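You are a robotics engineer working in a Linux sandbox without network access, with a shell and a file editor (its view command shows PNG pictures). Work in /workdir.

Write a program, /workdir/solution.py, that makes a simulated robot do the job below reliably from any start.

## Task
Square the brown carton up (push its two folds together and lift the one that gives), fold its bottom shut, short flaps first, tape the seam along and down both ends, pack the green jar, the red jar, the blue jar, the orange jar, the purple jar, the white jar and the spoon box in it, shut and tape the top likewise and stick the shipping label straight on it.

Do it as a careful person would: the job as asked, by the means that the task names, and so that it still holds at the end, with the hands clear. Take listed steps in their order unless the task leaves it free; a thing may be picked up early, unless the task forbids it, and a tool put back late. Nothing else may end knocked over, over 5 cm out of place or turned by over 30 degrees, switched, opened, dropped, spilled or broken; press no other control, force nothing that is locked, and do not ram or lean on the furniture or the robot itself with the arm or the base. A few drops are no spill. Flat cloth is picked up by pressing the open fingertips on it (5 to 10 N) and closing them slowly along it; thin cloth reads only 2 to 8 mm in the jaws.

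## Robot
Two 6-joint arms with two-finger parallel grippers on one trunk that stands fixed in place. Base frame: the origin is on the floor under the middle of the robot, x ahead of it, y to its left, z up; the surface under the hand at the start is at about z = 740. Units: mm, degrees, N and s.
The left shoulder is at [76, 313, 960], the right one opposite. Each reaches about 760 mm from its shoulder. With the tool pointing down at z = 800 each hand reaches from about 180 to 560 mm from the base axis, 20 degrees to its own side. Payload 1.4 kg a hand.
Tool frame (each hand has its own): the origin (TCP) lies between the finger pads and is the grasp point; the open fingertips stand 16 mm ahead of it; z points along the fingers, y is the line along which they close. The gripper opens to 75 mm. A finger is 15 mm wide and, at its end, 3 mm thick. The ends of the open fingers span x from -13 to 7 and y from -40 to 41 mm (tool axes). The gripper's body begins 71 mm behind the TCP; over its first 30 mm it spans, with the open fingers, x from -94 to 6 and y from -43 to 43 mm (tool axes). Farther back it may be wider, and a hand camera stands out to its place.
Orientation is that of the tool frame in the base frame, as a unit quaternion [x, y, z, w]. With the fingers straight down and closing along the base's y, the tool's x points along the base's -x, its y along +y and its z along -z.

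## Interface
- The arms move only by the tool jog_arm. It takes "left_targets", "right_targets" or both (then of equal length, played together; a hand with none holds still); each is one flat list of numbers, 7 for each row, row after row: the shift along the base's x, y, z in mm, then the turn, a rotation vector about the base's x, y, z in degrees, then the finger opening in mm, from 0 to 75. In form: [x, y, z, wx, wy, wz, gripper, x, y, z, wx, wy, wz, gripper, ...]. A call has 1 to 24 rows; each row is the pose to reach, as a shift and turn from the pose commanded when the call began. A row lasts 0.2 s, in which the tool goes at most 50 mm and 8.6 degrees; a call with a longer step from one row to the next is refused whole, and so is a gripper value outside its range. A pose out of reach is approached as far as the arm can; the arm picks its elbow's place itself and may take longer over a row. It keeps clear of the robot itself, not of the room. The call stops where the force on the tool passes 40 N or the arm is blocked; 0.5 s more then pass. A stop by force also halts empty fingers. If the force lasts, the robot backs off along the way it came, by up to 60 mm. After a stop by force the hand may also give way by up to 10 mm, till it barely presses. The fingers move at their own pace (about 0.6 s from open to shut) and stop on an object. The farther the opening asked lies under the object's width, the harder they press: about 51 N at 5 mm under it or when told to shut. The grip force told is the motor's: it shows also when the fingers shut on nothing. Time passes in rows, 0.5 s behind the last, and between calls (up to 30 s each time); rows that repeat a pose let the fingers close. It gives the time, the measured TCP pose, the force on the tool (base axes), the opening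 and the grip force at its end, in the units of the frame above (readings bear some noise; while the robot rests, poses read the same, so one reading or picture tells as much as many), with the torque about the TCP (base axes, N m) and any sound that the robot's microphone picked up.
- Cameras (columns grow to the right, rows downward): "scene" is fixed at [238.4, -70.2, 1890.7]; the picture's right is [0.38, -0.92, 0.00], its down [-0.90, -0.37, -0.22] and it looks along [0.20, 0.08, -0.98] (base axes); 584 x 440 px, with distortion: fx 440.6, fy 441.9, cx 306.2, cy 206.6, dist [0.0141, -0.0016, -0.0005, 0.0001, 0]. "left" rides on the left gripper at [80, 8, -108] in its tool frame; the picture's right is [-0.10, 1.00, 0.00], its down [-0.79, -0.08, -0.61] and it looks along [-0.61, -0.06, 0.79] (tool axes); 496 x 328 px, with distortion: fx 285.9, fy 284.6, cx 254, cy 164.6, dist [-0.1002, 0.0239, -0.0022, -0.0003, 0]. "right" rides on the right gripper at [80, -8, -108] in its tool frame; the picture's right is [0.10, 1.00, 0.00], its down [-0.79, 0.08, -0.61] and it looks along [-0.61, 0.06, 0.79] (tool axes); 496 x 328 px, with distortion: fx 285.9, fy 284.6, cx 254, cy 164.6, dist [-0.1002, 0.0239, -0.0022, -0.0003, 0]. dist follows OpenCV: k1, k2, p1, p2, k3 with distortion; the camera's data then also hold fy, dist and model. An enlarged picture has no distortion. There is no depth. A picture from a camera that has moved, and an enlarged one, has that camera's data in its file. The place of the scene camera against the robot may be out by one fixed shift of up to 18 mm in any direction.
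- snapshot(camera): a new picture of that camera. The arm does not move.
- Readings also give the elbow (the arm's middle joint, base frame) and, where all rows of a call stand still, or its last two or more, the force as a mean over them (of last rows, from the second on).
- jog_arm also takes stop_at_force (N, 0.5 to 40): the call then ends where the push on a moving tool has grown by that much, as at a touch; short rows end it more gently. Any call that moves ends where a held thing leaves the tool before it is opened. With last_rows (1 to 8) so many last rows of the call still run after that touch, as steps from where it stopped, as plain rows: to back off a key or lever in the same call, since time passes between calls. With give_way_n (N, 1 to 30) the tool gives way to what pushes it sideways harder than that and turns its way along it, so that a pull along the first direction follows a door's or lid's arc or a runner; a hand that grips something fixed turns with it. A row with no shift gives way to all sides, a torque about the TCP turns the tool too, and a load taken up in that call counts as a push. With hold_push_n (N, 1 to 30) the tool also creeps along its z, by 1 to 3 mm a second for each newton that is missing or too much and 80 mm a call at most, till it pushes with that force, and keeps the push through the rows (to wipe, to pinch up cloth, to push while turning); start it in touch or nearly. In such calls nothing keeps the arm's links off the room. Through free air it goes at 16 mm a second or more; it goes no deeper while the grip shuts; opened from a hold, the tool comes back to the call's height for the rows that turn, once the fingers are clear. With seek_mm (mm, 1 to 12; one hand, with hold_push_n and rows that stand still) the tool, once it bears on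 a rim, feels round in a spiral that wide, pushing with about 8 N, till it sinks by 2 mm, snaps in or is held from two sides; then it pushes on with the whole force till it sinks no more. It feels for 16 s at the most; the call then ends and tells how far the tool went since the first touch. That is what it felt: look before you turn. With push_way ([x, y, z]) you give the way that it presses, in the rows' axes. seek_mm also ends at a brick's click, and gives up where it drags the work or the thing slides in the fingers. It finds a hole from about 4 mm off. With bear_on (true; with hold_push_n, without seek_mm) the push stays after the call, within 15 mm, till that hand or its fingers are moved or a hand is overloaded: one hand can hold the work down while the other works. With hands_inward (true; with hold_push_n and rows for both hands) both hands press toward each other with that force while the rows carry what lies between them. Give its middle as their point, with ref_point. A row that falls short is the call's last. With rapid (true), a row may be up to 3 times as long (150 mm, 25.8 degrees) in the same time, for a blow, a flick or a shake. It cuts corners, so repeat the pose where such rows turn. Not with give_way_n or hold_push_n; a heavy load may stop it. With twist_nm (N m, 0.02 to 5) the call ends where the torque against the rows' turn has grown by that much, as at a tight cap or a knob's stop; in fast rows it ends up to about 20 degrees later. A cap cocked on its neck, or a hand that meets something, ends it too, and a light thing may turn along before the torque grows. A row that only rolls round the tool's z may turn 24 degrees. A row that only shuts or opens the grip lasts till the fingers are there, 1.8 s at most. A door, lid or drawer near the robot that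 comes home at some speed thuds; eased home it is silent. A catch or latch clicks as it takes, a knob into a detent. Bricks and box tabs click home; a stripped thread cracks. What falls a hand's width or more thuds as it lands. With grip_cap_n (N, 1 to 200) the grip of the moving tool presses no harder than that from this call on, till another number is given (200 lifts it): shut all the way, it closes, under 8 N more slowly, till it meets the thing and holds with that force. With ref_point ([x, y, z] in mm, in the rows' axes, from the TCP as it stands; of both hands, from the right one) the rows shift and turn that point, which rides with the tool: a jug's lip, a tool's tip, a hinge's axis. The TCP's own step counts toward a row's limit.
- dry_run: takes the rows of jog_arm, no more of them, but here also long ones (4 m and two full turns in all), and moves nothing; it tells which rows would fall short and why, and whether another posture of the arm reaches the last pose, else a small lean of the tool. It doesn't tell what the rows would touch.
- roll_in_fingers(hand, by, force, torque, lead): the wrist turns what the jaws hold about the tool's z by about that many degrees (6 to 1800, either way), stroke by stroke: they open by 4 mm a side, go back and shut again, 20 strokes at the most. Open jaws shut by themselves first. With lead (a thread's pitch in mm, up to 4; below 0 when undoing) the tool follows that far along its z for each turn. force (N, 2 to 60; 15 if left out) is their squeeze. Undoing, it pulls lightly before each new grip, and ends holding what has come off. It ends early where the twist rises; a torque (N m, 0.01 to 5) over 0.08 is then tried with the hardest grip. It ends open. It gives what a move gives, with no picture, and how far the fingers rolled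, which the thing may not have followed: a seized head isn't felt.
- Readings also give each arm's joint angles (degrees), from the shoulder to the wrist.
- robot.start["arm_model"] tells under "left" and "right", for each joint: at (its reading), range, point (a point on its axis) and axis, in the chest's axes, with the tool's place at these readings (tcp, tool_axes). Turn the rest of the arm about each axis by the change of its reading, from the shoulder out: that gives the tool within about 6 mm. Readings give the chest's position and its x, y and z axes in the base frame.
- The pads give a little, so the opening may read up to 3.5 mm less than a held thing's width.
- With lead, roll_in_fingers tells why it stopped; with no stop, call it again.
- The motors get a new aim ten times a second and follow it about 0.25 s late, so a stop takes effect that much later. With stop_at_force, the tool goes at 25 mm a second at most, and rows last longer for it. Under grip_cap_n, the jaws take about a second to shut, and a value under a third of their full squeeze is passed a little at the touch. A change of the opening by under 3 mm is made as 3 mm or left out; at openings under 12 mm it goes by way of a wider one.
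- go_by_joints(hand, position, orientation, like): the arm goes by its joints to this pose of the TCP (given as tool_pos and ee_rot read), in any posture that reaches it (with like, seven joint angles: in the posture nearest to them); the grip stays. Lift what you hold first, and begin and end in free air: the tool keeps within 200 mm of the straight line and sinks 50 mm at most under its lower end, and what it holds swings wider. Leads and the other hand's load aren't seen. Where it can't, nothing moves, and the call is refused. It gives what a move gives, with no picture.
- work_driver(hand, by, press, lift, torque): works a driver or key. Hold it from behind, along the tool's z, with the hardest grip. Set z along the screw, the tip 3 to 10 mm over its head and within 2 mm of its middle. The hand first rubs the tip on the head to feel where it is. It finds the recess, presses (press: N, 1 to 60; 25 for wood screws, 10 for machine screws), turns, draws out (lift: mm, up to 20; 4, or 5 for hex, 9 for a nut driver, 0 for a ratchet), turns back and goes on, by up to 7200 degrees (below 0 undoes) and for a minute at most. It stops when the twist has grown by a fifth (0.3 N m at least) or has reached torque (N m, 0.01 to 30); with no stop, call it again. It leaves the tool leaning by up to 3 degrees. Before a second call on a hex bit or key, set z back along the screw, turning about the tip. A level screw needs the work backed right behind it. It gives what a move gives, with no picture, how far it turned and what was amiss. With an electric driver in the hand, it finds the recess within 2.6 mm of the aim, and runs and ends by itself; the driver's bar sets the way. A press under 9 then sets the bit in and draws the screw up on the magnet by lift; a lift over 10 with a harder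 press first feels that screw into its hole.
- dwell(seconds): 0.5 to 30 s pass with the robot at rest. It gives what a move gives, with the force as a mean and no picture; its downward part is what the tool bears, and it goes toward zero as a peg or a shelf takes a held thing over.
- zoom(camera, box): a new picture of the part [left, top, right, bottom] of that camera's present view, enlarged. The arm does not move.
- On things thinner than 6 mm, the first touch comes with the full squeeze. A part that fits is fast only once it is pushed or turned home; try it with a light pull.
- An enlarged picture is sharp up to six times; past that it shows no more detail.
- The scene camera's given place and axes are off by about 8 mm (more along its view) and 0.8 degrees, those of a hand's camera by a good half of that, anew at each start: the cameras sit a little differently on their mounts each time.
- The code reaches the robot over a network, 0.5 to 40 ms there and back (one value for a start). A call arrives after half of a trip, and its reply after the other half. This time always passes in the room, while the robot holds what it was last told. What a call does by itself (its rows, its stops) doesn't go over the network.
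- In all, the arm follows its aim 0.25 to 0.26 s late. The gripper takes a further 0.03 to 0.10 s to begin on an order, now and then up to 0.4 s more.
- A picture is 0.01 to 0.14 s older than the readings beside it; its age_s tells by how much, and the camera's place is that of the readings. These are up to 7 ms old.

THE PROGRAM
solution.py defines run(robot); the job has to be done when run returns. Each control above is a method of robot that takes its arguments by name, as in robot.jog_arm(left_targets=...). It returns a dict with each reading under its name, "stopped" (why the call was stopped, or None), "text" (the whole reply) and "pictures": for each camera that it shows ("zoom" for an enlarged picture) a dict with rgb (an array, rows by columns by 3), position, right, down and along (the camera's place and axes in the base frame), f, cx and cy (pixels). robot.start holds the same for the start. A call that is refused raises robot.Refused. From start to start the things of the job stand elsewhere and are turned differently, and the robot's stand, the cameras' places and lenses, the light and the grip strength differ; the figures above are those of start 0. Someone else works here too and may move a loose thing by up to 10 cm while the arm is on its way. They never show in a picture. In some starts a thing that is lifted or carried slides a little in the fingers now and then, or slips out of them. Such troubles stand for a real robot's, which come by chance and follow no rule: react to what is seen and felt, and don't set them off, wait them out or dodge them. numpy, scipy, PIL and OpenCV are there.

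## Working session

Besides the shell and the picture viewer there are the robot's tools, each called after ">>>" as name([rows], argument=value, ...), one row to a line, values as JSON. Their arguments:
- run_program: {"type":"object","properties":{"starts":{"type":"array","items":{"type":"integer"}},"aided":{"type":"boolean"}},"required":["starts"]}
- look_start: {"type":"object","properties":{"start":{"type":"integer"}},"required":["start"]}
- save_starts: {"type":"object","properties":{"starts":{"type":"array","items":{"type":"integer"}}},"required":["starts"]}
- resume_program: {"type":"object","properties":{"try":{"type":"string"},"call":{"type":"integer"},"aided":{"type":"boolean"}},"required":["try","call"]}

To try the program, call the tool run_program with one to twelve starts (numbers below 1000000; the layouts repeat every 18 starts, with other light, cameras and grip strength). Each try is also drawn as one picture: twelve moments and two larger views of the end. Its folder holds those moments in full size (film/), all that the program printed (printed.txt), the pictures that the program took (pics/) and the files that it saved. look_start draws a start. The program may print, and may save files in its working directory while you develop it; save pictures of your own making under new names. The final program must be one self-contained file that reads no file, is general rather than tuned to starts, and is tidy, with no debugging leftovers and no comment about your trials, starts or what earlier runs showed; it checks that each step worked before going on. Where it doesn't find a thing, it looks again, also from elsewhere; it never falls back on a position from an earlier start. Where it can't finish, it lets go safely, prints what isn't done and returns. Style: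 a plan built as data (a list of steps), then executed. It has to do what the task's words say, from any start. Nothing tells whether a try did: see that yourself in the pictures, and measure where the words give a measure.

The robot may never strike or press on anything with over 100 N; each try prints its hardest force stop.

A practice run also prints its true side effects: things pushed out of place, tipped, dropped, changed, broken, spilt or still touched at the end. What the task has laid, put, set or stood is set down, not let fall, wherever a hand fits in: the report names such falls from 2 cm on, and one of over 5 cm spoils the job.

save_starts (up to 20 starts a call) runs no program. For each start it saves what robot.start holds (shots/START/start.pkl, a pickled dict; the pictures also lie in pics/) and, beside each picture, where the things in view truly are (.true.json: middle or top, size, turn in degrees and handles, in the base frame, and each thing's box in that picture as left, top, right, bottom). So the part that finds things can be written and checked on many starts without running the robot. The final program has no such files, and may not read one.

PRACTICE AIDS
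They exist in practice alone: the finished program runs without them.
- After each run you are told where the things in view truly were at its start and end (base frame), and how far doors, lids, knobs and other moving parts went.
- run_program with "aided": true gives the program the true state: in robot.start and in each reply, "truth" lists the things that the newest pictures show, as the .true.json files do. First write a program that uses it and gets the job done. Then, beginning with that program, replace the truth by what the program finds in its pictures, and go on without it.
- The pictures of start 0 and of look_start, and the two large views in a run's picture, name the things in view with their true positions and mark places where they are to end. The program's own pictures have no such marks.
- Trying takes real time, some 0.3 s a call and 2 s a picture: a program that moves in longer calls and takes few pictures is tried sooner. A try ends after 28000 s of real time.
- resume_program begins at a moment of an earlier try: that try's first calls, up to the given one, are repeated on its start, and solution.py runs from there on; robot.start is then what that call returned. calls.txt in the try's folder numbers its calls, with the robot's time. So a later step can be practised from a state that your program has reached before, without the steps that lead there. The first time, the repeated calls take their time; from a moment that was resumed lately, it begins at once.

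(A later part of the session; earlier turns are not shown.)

```bash
cd /workdir; ls runs | tail -15; wc -l src/*.py
```

```text
063_start29
063_start30
063_start31
063_start32
063_start33
064_start20
064_start23
064_start24
064_start25
064_start26
064_start34
064_start35
064_start36
064_start39
064_start51
   191 src/a_geometry.py
   132 src/b_arm.py
   400 src/c_motion.py
    65 src/d_carton.py
   199 src/e_sight.py
   130 src/f_calibrate.py
   331 src/g_find.py
   179 src/h_survey.py
    51 src/l_handle.py
   379 src/m_fold.py
   234 src/n_tape.py
   204 src/o_pack.py
   116 src/p_label.py
   257 src/q_steps.py
    62 src/r_plan.py
  2930 total
```

```bash
cd /workdir; cat src/o_pack.py src/l_handle.py
```

```text
# ---------------------------------------------------------------------------------------------
# Packing. An item's frame lies in the middle of its foot.
# ---------------------------------------------------------------------------------------------

SPOON_BOX = 'spoon box'
ITEMS = ('green jar', 'red jar', 'blue jar', 'orange jar', 'purple jar', 'white jar', SPOON_BOX)
JAR_RADIUS, JAR_HEIGHT, SPOON_SIZE = 24, 56, vec(115, 34, 32)
FLOOR = -SHORT_WALL / 2
# Where each item is lowered into the box and where it is slid to, x toward the left hand.
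PATTERN = (((60, 10), (85, 27)), ((45, -20), (85, -27)), ((10, 15), (37.5, 27)), ((-3, -20), (37.5, -27)),
           ((-36, 15), (-10.5, 27)), ((-50, -20), (-10.5, -27)), ((-80, 0), (-67, 0)))


def item_solids(name, pose):
    if name == SPOON_BOX:
        return [block(pose, SPOON_SIZE * vec(-0.5, -0.5, 0), SPOON_SIZE * vec(0.5, 0.5, 1))]
    return [drum(pose, JAR_RADIUS, JAR_HEIGHT)]


def item_balls(name):
    if name == SPOON_BOX:
        return vec(np.linspace(-42, 42, 5), 0, 17, 17)
    return vec(0, 0, vec(24, 36), 24)


def item_width(name):
    return SPOON_SIZE[1] if name == SPOON_BOX else 2 * JAR_RADIUS


def item_height(name):
    return SPOON_SIZE[2] if name == SPOON_BOX else JAR_HEIGHT


Hold = namedtuple('Hold', 'lean offset depth')


def item_grasp(name, hold, tilt=0):
    """The tool's pose on an item: leaning, off its middle, the pads this deep under its top."""
    return (shift(-hold.offset, 0, item_height(name) - hold.depth) @ rot(X, tilt) @ rot(Y, -hold.lean) @ DOWN
            @ shift(0, 0, 8 - TIP))


def packing_holds(name):
    if name == SPOON_BOX:
        return [Hold(lean, offset, 4) for lean in (-8, 0, 8, 16) for offset in (20, 32, 44)]
    return [Hold(lean, 0, 10) for lean in (-16, -8, 0, 8, 16, 24)]


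def moving_holds(name):
    if name == SPOON_BOX:
        return [Hold(lean, offset, 13) for lean in (0, 15, -15, 30, 45) for offset in (0, -35, 35)]
    return [Hold(lean, 0, 18 - lean / 6) for lean in (0, 15, -15, 30, 42, 52, 58, 63)]


def item_spins(name):
    return range(0, 360, 180 if name == SPOON_BOX else 15)


def item_in_sight(cell, hand, name, pose, tools):
    """Whether the hand's camera has a free line to an item's top from these poses of the tool."""
    return sight_room(cell, hand, place(tools @ cell.arms[hand].mount), at(pose, item_height(name) * Z), name) > 15


def table_options(cell, hand, name, pose, hold, taking=True):
    """Ways down to an item's place on the table, and back up. The jaws straighten a skew spoon box."""
    slack = (0, -12, 12, -25, 25) if name == SPOON_BOX and taking else (0,)
    c = choices(spin=item_spins(name), opening=(75, item_width(name) + 14), slant=(0, 0.6), skew=slack,
                tilt=slack if hold.depth > 10 else (0,))
    away = unit((place(pose) - WORK) * (X + Y))
    lifts = shift(vec(85, 45, 15, 0)[:, None] * (Z + c.slant[..., None] * away))
    offset = shift(-hold.offset, 0, 0)
    poses = lifts @ pose @ rot(Z, c.spin) @ offset @ rot(Z, c.skew) @ inv(offset) @ item_grasp(name, hold, c.tilt)
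    own = gap(carried(lifts[:, :2] @ pose, item_balls(name)), cell.solids('table', name)).min(-1)
    hidden = ~item_in_sight(cell, hand, name, pose, poses[:, 0])
    cost = (75 - c.opening) / 60 * (1 + np.abs(c.skew)) + (np.abs(c.skew) + np.abs(c.tilt)) / 40 + c.slant / 4
    return cell.options(hand, poses, c.opening, np.where(own > 0, cost.ravel() + hidden / 8, np.inf), without=[name])


def reach_merit(cell, name):
    """The merit of getting hold of an item once those before it are packed; the right hand would have to hand it on."""
    then, record = cell.supposed(ITEMS[:ITEMS.index(name)]), -np.inf
    for hand, hold in itertools.product(HANDS, moving_holds(name)):
        if record < FAIR:
            for option in table_options(then, hand, name, cell.poses[name], hold)[:1]:
                record = max(record, min(option.merit, FAIR) - (hand == 'right'))
    return record + 1


def floor(box):
    """The frame in the middle of the box's floor, x toward the left hand."""
    return box @ rot(Z, 90 * sides_by_hand(box, SHORT_FLAPS)['left']) @ shift(0, 0, FLOOR)


def packed_pose(box, name):
    return floor(box) @ shift(*PATTERN[ITEMS.index(name)][1], 0) @ rot(Z, 90)


def pack_options(cell, name, hold):
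    """Ways for the left hand to lower an item into the box and slide it to its place, nudging its neighbours along."""
    c = choices(spin=item_spins(name), tilt=(0, -9, 9), back=(0, -8, 12))
    start, end = PATTERN[ITEMS.index(name)]
    stops = np.array([(60, 0, 175), (start[0], start[1] / 2, 100), (*start, 42), (*end, 5),
                      (*end, 3 * (name == SPOON_BOX)), (*end, 30), (end[0], 0, 90), (60, 0, 150)])
    stops = stops + vec(-c.back * np.isin(range(8), (1, 2)), 0, np.abs(c.tilt) / 3)
    poses = floor(cell.box) @ shift(stops) @ rot(Z, 90 + c.spin) @ item_grasp(name, hold, c.tilt)
    packed = ITEMS[:ITEMS.index(name)]
    inside = [solid for other in packed for solid in item_solids(other, packed_pose(cell.box, other))]
    around = cell.solids('table', name, *packed)
    fingers = carried(poses, finger_balls(item_width(name)))
    own = carried(poses @ inv(item_grasp(name, hold)), item_balls(name))
    free = np.min([gap(carried(poses, HAND_BODY), around + inside).min(-1) + 3, gap(fingers, around).min(-1) + 5,
                   gap(fingers[:, 2], inside) + 3, gap(own[:, 2], around + inside)], 0)
    nudge = np.maximum(0, -np.minimum(gap(fingers[:, 4], inside), 2 * gap(own[:, 4], inside)))
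    merits = merit(joint_room(cell.arms['left'].joints_for(poses)).min(-1), 2 * free) - nudge / 20
    merits = merits - np.ravel(np.abs(c.tilt) / 25 + np.abs(c.back) / 100)
    return [Option(merits[n], n, poses[n], 0) for n in np.argsort(-merits)[:1] if np.isfinite(merits[n])]


def take_item(cell, hand, name, hold, option):
    """Picks an item up, after a last look at it: from the hand if nothing hides it, else from above."""
    pose, way = cell.poses[name], option.way
    cell.travel(hand, way[0], option.opening[0])
    if hold.lean < 35 and item_in_sight(cell, hand, name, pose, way[:1]):
        found = item_search(cell, name)([take_view(cell, hand)], pose, 12)
        off = place(found.pose - pose)
        print('item check', found.sure, off)  #dbg
        expect(found.sure and norm(off) < 8, f'the {name} is no longer where it was')
        way = shift(off / 2) @ way
    else:
        found = item_search(cell, name)([overview(cell)], pose)
        print('item check above', found.sure, place(found.pose - pose))  #dbg
        expect(not found.sure or norm(place(found.pose - pose)) < 18, f'the {name} has been moved')
    pick_up(cell, hand, Load(name, way, option.opening[0], item_grasp(name, hold), item_width(name), 1.2, 0 * Z,
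                             item_balls(name)))


def bare_spots(cell, name):
    """Places of the table for an item, and their costs: it is best away from the work and near the left hand."""
    c = choices(x=range(180, 660, 25), y=range(-300, 600, 25), yaw=range(0, 180, 45 if name == SPOON_BOX else 180))
    spots = on_table(c.x, c.y, c.yaw)[:, 0]
    room = gap(carried(spots, item_balls(name)), cell.solids('table', name))
    costs = (np.abs(norm((place(spots) - BASE['left'])[:, :2]) - 340) / 120 - np.minimum(room, 60) / 25
             + np.maximum(0, 330 - norm(place(spots) - WORK)) / 70)
    usable = (room > 20) & (cell.inside_table(place(spots)) > 36)
    return spots[usable], costs[usable] / 3


def move_item(cell, name, suits):
    """Sets an item down on a bare place of the table whose pose `suits`."""
    takes, plans = [], []
    for hand in HANDS:
        takes += sorted(((take.merit - abs(hold.lean) / 150, hand, hold, take) for hold in moving_holds(name)
                         for take in table_options(cell, hand, name, cell.poses[name], hold)[:1]), reverse=True)[:3]
    expect(takes, f'the {name} is out of reach')
    for spot, _ in varied(*bare_spots(cell, name)):
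        score, plan = top((weakest(score, put.merit), (hand, hold, take, put)) for score, hand, hold, take in takes
                          for put in table_options(cell, hand, name, spot, hold, taking=False)[:1])
        if plan and suits(spot):
            plans.append((score, plan))
        if len(plans) == 3 or top(plans)[0] > GOOD:
            break
    hand, hold, take, put = best(*plans)
    print('move', name, hand, hold, take.merit.round(2), put.merit.round(2), I(place(put.way[-1])))  #dbg
    take_item(cell, hand, name, hold, take)
    cell.travel(hand, put.way[0])
    put_down(cell, hand, put.way, put.opening[0], put.way[-2::-1])
    cell.go_home(hand)
    find_item(cell, name)


def packing_ways(cell, name):
    """The ways into the box for an item, each with its hold, the best first."""
    puts = [(hold, option) for hold in packing_holds(name) for option in pack_options(cell, name, hold)]
    return sorted(puts, key=lambda put: -put[1].merit)[:6]


def plan_pick(cell, name, pose, puts):
    """The best way to take an item from this pose so that it can go in by one of the ways `puts`."""
    return top((weakest(put.merit, take.merit), (hold, take, put))
               for hold, put in puts for take in table_options(cell, 'left', name, pose, hold)[:1])


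def pack_item(cell, name):
    """Puts an item in its place in the box, first setting it nearer if need be."""
    puts = packing_ways(cell, name)
    expect(puts, f'there is no room in the carton for the {name}')
    wanted = min(FAIR, puts[0][1].merit - 0.3)
    if plan_pick(cell, name, cell.poses[name], puts)[0] < wanted:
        move_item(cell, name, lambda pose: plan_pick(cell, name, pose, puts)[0] > wanted)
    hold, take, put = best(plan_pick(cell, name, cell.poses[name], puts))
    print('pack', name, hold, take.merit.round(2), put.merit.round(2))  #dbg
    take_item(cell, 'left', name, hold, take)
    cell.travel('left', put.way[0])
    expect_unmoved(cell)
    put_down(cell, 'left', put.way[:5], item_width(name) + 5, put.way[5:])
    cell.go_home('left')


def shows_packed(cell, name):
    """Whether the last views show the item's colour at its place in the box."""
    colour = 'yellow' if name == SPOON_BOX else name.split()[0]
    return colour_share(cell, colour, packed_pose(cell.box, name) @ shift(0, 0, item_height(name)), 18, 18) > 0.3




# ---------------------------------------------------------------------------------------------
# Picking things up and setting them down
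# ---------------------------------------------------------------------------------------------

def holds_on(arm):
    return abs(arm.width - arm.load.width) < 6


def pick_up(cell, hand, load):
    """From the start of the load's way, goes down it, grips and comes up again."""
    arm = cell.arms[hand]
    cell.move(speed=15, hold=1, **{hand: map(Aim, load.way[1:])})
    if abs(cell.grip(hand, 0) - load.width) > 6:
        cell.grip(hand, load.opening)
        raise Trouble(f'the hand missed the {load.name}')
    arm.load = load
    cell.handled.add(load.name)
    del cell.things[load.name]
    cell.move(speed=14, **{hand: map(Aim, load.way[::-1])})
    held_rep(cell, hand, 'lifted')  #dbg


def put_down(cell, hand, way, opening, way_out):
    """From the start of a way, goes down it till the load stands, which may hang lower than it was taken."""
    arm, load = cell.arms[hand], cell.arms[hand].load
    held_rep(cell, hand, 'carried')  #dbg
    cell.move(speed=18, hold=1, **{hand: map(Aim, way[1:-2])})
    cell.move(speed=5, hold=1, stop_at_force=22, **{hand: map(Aim, way[-2:])})
    cell.st('down', [hand])  #dbg
    expect(holds_on(arm), f'the {load.name} slipped out of the hand')
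    expect(norm(place(arm.pose - way[-1])) < 24, f'something is in the way of the {load.name}')
    arm.load = NO_LOAD
    cell.grip(hand, opening)
    cell.set_thing(load.name, way[-1] @ inv(load.grasp))
    cell.move(speed=15, **{hand: map(Aim, way_out)})


def put_back(cell, hand):
    """Sets the load down where it was taken, or, if it has been lost, notes where to look for it."""
    arm, load = cell.arms[hand], cell.arms[hand].load
    if holds_on(arm):
        cell.travel(hand, load.way[0])
        put_down(cell, hand, load.way, load.opening, load.way[-2::-1])
    else:
        taken, lost = (pose @ inv(load.grasp) for pose in (load.way[-1], arm.pose))
        cell.set_thing(load.name, moved(taken, *place(lost - taken)[:2], wrap(heading(lost) - heading(taken))))
        arm.load = NO_LOAD
```

```bash
cd /workdir; cat src/q_steps.py src/r_plan.py; cat dev/f.sh
```

```text
# ---------------------------------------------------------------------------------------------
# Making room. What a step needs is told by a function that gives its merit in a supposed cell.
# ---------------------------------------------------------------------------------------------

Stand = namedtuple('Stand', 'x y yaw suits enough', defaults=(GOOD - 0.2,))


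def make_room(cell, suits):
    """Sets those goods aside that stand in the way of a step."""
    away = loose(cell)
    wanted = min(FAIR, suits(cell.supposed(away)) - 0.3)
    expect(np.isfinite(wanted), 'there is no room for the hands')
    if suits(cell) >= wanted:
        return
    for name in away[::-1]:
        if suits(cell.supposed(set(away) - {name})) >= wanted:
            away.remove(name)

    def harmless(pose):
        then, before = cell.supposed(away), cell.supposed(['carton'])
        after = before.supposed()
        for supposed in (then, after):
            supposed.set_thing(name, pose)
        return (all(reach_merit(after, other) >= min(1.5, reach_merit(before, other)) for other in loose(cell))
                and suits(then) >= wanted)

    while away:
        name = away.pop()
        find_item(cell, name)
        move_item(cell, name, harmless)


def box_spots(cell, stand, tipping):
    """Free poses for the box, tipped by this angle, and their costs, which grow away from the wished stand."""
    attitude = rot(X, tipping) @ rot(Z, -heading(cell.box)) @ shift(-place(cell.box)) @ cell.box
    outline = carried(attitude, box_outline(extent(cell.upper), extent(cell.lower)))
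    c = choices(x=range(300, 541, 20), y=range(-160, 161, 20), yaw=stand.yaw + np.arange(-24, 25, 8))
    spots = on_table(c.x, c.y, c.yaw)[:, 0] @ shift(0, 0, -outline[:, 2].min())
    balls = carried(spots, outline[::2])
    room = gap(balls, cell.solids('table', 'carton'))
    walls = carried(spots @ attitude, box_outline(LONG_WALL / 2, LONG_WALL / 2))
    overhang = np.maximum(0, 8 - cell.inside_table(walls).min(-1))
    costs = (norm(vec(c.x - stand.x, c.y - stand.y, 4 * (c.yaw - stand.yaw)))[:, 0] / 400
             + np.maximum(0, 0.6 - room / 80) + overhang / 40)
    usable = (room > 12) & (overhang < 40)
    return spots[usable] @ attitude, costs[usable]


def move_merit(cell, stand, spot):
    score = stand.suits(cell.supposed(box=spot))
    return weakest(score, plan_carry(cell, spot)[0]) if np.isfinite(score) else score


def best_spot(cell, stand, tipping, suits):
    """The best pose found for the box; the longer the search, the less it asks for."""
    plans = []
    for spot, cost in itertools.islice(varied(*box_spots(cell, stand, tipping)), 36):
        plans.append((suits(spot) - cost / 2, spot))
        if top(plans)[0] > GOOD - len(plans) / 20:
            break
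    return top(plans)


def plan_stand(cell, stand, tipping=0):
    return best_spot(cell, stand, tipping, partial(move_merit, cell, stand))


def by_way_of(cell, stand):
    """A stand half way to a good one, for a box that cannot be carried there in one go."""
    goal = best(best_spot(cell, stand, 0, lambda spot: stand.suits(cell.supposed(box=spot))))
    middle = blend(cell.box, goal, 0.5)
    return Stand(*place(middle)[:2], heading(middle), lambda then: plan_carry(then, goal)[0])


def move_box(cell, stand, to_beat, tipping=0, clearing=True):
    """Carries the box to a stand, unless no move has more merit than `to_beat`; `clearing` lets it move goods aside."""
    score, spot = top([(to_beat, None), plan_stand(cell, stand, tipping)])
    if score < FAIR and clearing and loose(cell):
        better, spot = top([(score + 0.4, spot), plan_stand(cell.supposed(loose(cell)), stand, tipping)])
        if better > score + 0.4:
            make_room(cell, lambda then: move_merit(then, stand, spot))
    print('stand', round(to_beat, 2), round(score, 2))  #dbg
    if spot is None:
        return False
    carry(cell, spot)
    meant = cell.box
    find_box(cell)
    expect(cell.box[2, :3] @ meant[2, :3] > 0.5, 'the carton did not tip over as it should')
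    return True


def stand_box(cell, stand):
    """Has the box stand where a step can be done."""
    for enough in (stand.enough, stand.enough, 0.3, 0.3, 0):
        here = stand.suits(cell)
        if here > min(enough, stand.enough):
            return
        if not move_box(cell, stand, weakest(here, 2.2) + 0.1):
            if np.isfinite(here):
                return
            half_way = by_way_of(cell.supposed(loose(cell)), stand)
            expect(move_box(cell, half_way, -np.inf), 'there is no room for the carton')


def tipping_merit(cell):
    """The merit of tipping the box over where it stands."""
    spots, costs = box_spots(cell, Stand(*place(cell.box)[:2], 90, None), 90)
    return plan_carry(cell, spots[costs.argmin()])[0] if len(spots) else -np.inf


def bottom_merit(cell):
    then = cell.supposed(upper=folded(cell, OVERFOLD_SHORT))
    return weakest(plan_flaps(cell, OVERFOLD_SHORT)[0], plan_flaps(then, SHUT_LONG)[0])


def item_merit(cell, name):
    return top((put.merit, None) for _, put in packing_ways(cell, name))[0]


def packing_merit(cell):
    """The merit of packing where the box stands; for the spoon box it can still be slid elsewhere."""
    spread = cell.supposed(upper=folded(cell, SPREAD_SHORT))
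    score = weakest(*(item_merit(spread, name) for name in ITEMS[1::2]), max(0.7, item_merit(spread, SPOON_BOX)))
    if np.isfinite(score):
        score += min([0] + [max(-1.2, reach_merit(spread, name) - 2) for name in loose(cell)])
        score = weakest(score, plan_flaps(cell, SPREAD_SHORT)[0], plan_flaps(spread, RAISE_SHORT)[0])
    return score


ANYWHERE = Stand(400, 0, 90, lambda cell: 2)
FOR_TIPPING = Stand(400, 0, 90, tipping_merit)
FOR_FOLDING = Stand(400, -10, 98, bottom_merit, 0.8)
FOR_SHUTTING = Stand(410, -30, 110, lambda cell: plan_flaps(cell, SHUT_LONG)[0], 0.6)
FOR_TAPING = Stand(430, -70, 146, lambda cell: plan_tape(cell)[0])
FOR_PACKING = Stand(400, 0, 98, packing_merit, 0.7)
FOR_RAISING = Stand(400, 0, 98, lambda cell: plan_flaps(cell, RAISE_SHORT)[0], 0.3)
FOR_TUCKING = Stand(410, -30, 110, lambda cell: plan_tuck(cell)[0])
FOR_LABELLING = Stand(420, -20, 110, lambda cell: plan_label(cell)[0])


# ---------------------------------------------------------------------------------------------
# The steps. Each ends with a look that shows whether it worked, and can be taken up again.
# ---------------------------------------------------------------------------------------------

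def squaring_merit(cell, gun=None):
    """The merit of squaring the carton; with the gun lying at this pose and the goods left out, if one is given."""
    if gun is not None:
        cell = cell.supposed(loose(cell))
        cell.set_thing(GUN, gun)
    return plan_square(cell)[0]


def square(cell):
    find_sleeve(cell)
    if cell.opened < 80:
        if squaring_merit(cell, cell.poses[GUN]) < min(FAIR, squaring_merit(cell.supposed([GUN, *ITEMS])) - 0.3):
            find_gun(cell)
            park_gun(cell, partial(squaring_merit, cell))
        make_room(cell, squaring_merit)
        square_up(cell)
        find_sleeve(cell)
    expect(cell.opened > 80, 'the carton is not square')
    cell.set_box(cell.sleeve @ LYING)


def turn_up(cell, bottom, stand):
    """Tips the box over, away from the robot, until its bottom or its top is up."""
    while cell.box[2, 2] < 0.5 or cell.bottom_up != bottom:
        goal = stand if cell.box[2, 2] < 0.5 else FOR_TIPPING
        if not move_box(cell, goal, FAIR, 90, clearing=False):
            stand_box(cell, FOR_TIPPING)
            expect(move_box(cell, goal, FAIR, 90, clearing=False) or move_box(cell, ANYWHERE, -np.inf, 90),
                   'there is no room to tip the carton')


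def lag(cell, fold):
    """By how many degrees the flaps stand short of where a fold should leave them."""
    return max(fold.face * (fold.rest - cell.upper[side]) for side in fold.pair)


def fold_flaps(cell, fold, stand, slack=15):
    if lag(cell, fold) > slack:
        stand_box(cell, stand)
        push_flaps(cell, fold)
        find_box(cell)
    expect(lag(cell, fold) <= slack, 'the flaps did not go as far as they should')


def long_flaps_open(cell):
    return max(cell.upper[side] for side in LONG_FLAPS) < 28


def fold_bottom(cell):
    if long_flaps_open(cell):
        fold_flaps(cell, OVERFOLD_SHORT, FOR_FOLDING, 7)
    fold_flaps(cell, SHUT_LONG, FOR_SHUTTING)


def tape_seam(cell):
    if cell.bottom_up not in cell.taped:
        stand_box(cell, FOR_TAPING)
        find_gun(cell)
        if gun_access(cell, cell.poses[GUN], TAPE_GRASP) < 0.3:
            park_gun(cell)
        take_gun(cell, TAPE_GRASP)
        tape(cell)
        lay_gun(cell, cell.poses[GUN])
        cell.go_home('right')
        find_box(cell)
    if not tape_shows(cell):
        cell.taped.remove(cell.bottom_up)
        cell.or_else = [cell.supposed(upper=folded(cell, SHUT_LONG))]
        raise Trouble('the tape does not lie on the seam')


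def pack(cell, name):
    stand_box(cell, FOR_PACKING._replace(suits=lambda then: min(item_merit(then, name), reach_merit(then, name))))
    find_item(cell, name)
    if norm(place(cell.poses[name] - packed_pose(cell.box, name))) > 30:
        pack_item(cell, name)
        find_box(cell)
        expect(shows_packed(cell, name), f'the {name} does not show in the carton')
    cell.packed.append(name)
    del cell.things[name]
    pack_rep(cell)  #dbg


def fold_top(cell):
    if long_flaps_open(cell):
        stand_box(cell, FOR_TUCKING)
        tuck_flaps(cell)
        find_box(cell)
    expect(lag(cell, TUCK_SHORT) < 30 and not long_flaps_open(cell), 'the short flaps are not under a long one')
    fold_flaps(cell, SHUT_LONG, FOR_SHUTTING)


def label_box(cell):
    if cell.arms['right'].load.name != LABEL and not label_shows(cell, *label_goals(cell.box)):
        stand_box(cell, FOR_LABELLING)
        find_label(cell)
        expect(label_shows(cell, cell.poses[FEEDER]), 'there is no label on the feeder')
        take_label(cell)
    if cell.arms['right'].load.name == LABEL:
        stick_label(cell)
        find_box(cell)
    expect(label_shows(cell, *label_goals(cell.box)), 'the label does not show on the lid')


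def return_gun(cell):
    stand_box(cell, ANYWHERE._replace(suits=lambda then: 1 + gun_access(then, cell.gun_home, TURN_GRASP)))
    find_gun(cell)
    take_gun(cell, TURN_GRASP)
    lay_gun(cell, cell.gun_home)
    find_gun(cell)
    expect(norm(place(cell.poses[GUN] - cell.gun_home)) < 20, 'the tape gun is not back in its place')


# ---------------------------------------------------------------------------------------------
# The plan, and carrying it out
# ---------------------------------------------------------------------------------------------

Step = namedtuple('Step', 'name action arguments', defaults=((),))
PLAN = [
    Step('measure the arms against the carton and the board', calibrate),
    Step('find the things on the table', survey),
    Step('feel the height of the table', feel_table),
    Step('square the carton up', square),
    Step('stand it bottom up', turn_up, (True, FOR_FOLDING)),
    Step('fold the bottom shut', fold_bottom),
    Step('tape the bottom', tape_seam),
    Step('turn it right side up', turn_up, (False, FOR_PACKING)),
    Step('spread the short top flaps', fold_flaps, (SPREAD_SHORT, FOR_PACKING)),
    *(Step(f'pack the {name}', pack, (name,)) for name in ITEMS),
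    Step('raise the short top flaps', fold_flaps, (RAISE_SHORT, FOR_RAISING)),
    Step('fold the top shut', fold_top),
    Step('tape the top', tape_seam),
    Step('stick the label on', label_box),
    Step('put the tape gun back', return_gun),
]
TRIES = 5


def let_go(cell, keep=None):
    """After trouble: sets down what the hands hold, except the thing `keep`, and takes them out of the way."""
    for arm in cell.arms.values():
        arm.aim, arm.force, arm.contact = arm.pose, np.zeros(3), TIP * Z
    for hand, arm in cell.arms.items():
        opening = arm.opening if arm.load.name else max(arm.opening, 8)
        cell.move(speed=12, **{hand: [Aim(None, opening), Aim(shift(0, 0, 30) @ arm.aim @ shift(0, 0, -15))]})
    for hand in sorted(HANDS, key=lambda hand: bool(cell.arms[hand].load.name)):
        if cell.arms[hand].load.name not in (None, keep):
            put_back(cell, hand)
        cell.go_home(hand)


def attempt(cell, step):
    """Tries a step several times, and tells whether it worked."""
    for number in range(TRIES):
        try:
            if number:
                let_go(cell, keep=LABEL)
            if number and cell.box is not None:
                find_box(cell)
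            step.action(cell, *step.arguments)
            return True
        except Exception as trouble:
            print(f'{step.name}: {trouble}')
            cell.troubled()  #dbg
    return False


def run(robot):
    cell = Cell(robot)
    for number, step in enumerate(PLAN):
        if not attempt(cell, step):
            attempt(cell, Step('let go', let_go))
            print('Not done:', '; '.join(step.name for step in PLAN[number:]))
            return
    print('The carton is packed, taped and labelled.')
#!/bin/bash
# f.sh RUN first last : that part of out.txt
awk -v a="== $2 " -v b="== $3 " 'index($0,a){p=1} index($0,b){p=0} p' /workdir/runs/$1/out.txt | sed 's/np.float64//g; s/<spoon box 0...>//g; s/bbf=90.\? lbf=9[01].\? rbf=9[01].\? fbf=90.\? //' | grep -v "heard: rip\|^   at " | cut -c1-${W:-170}
```

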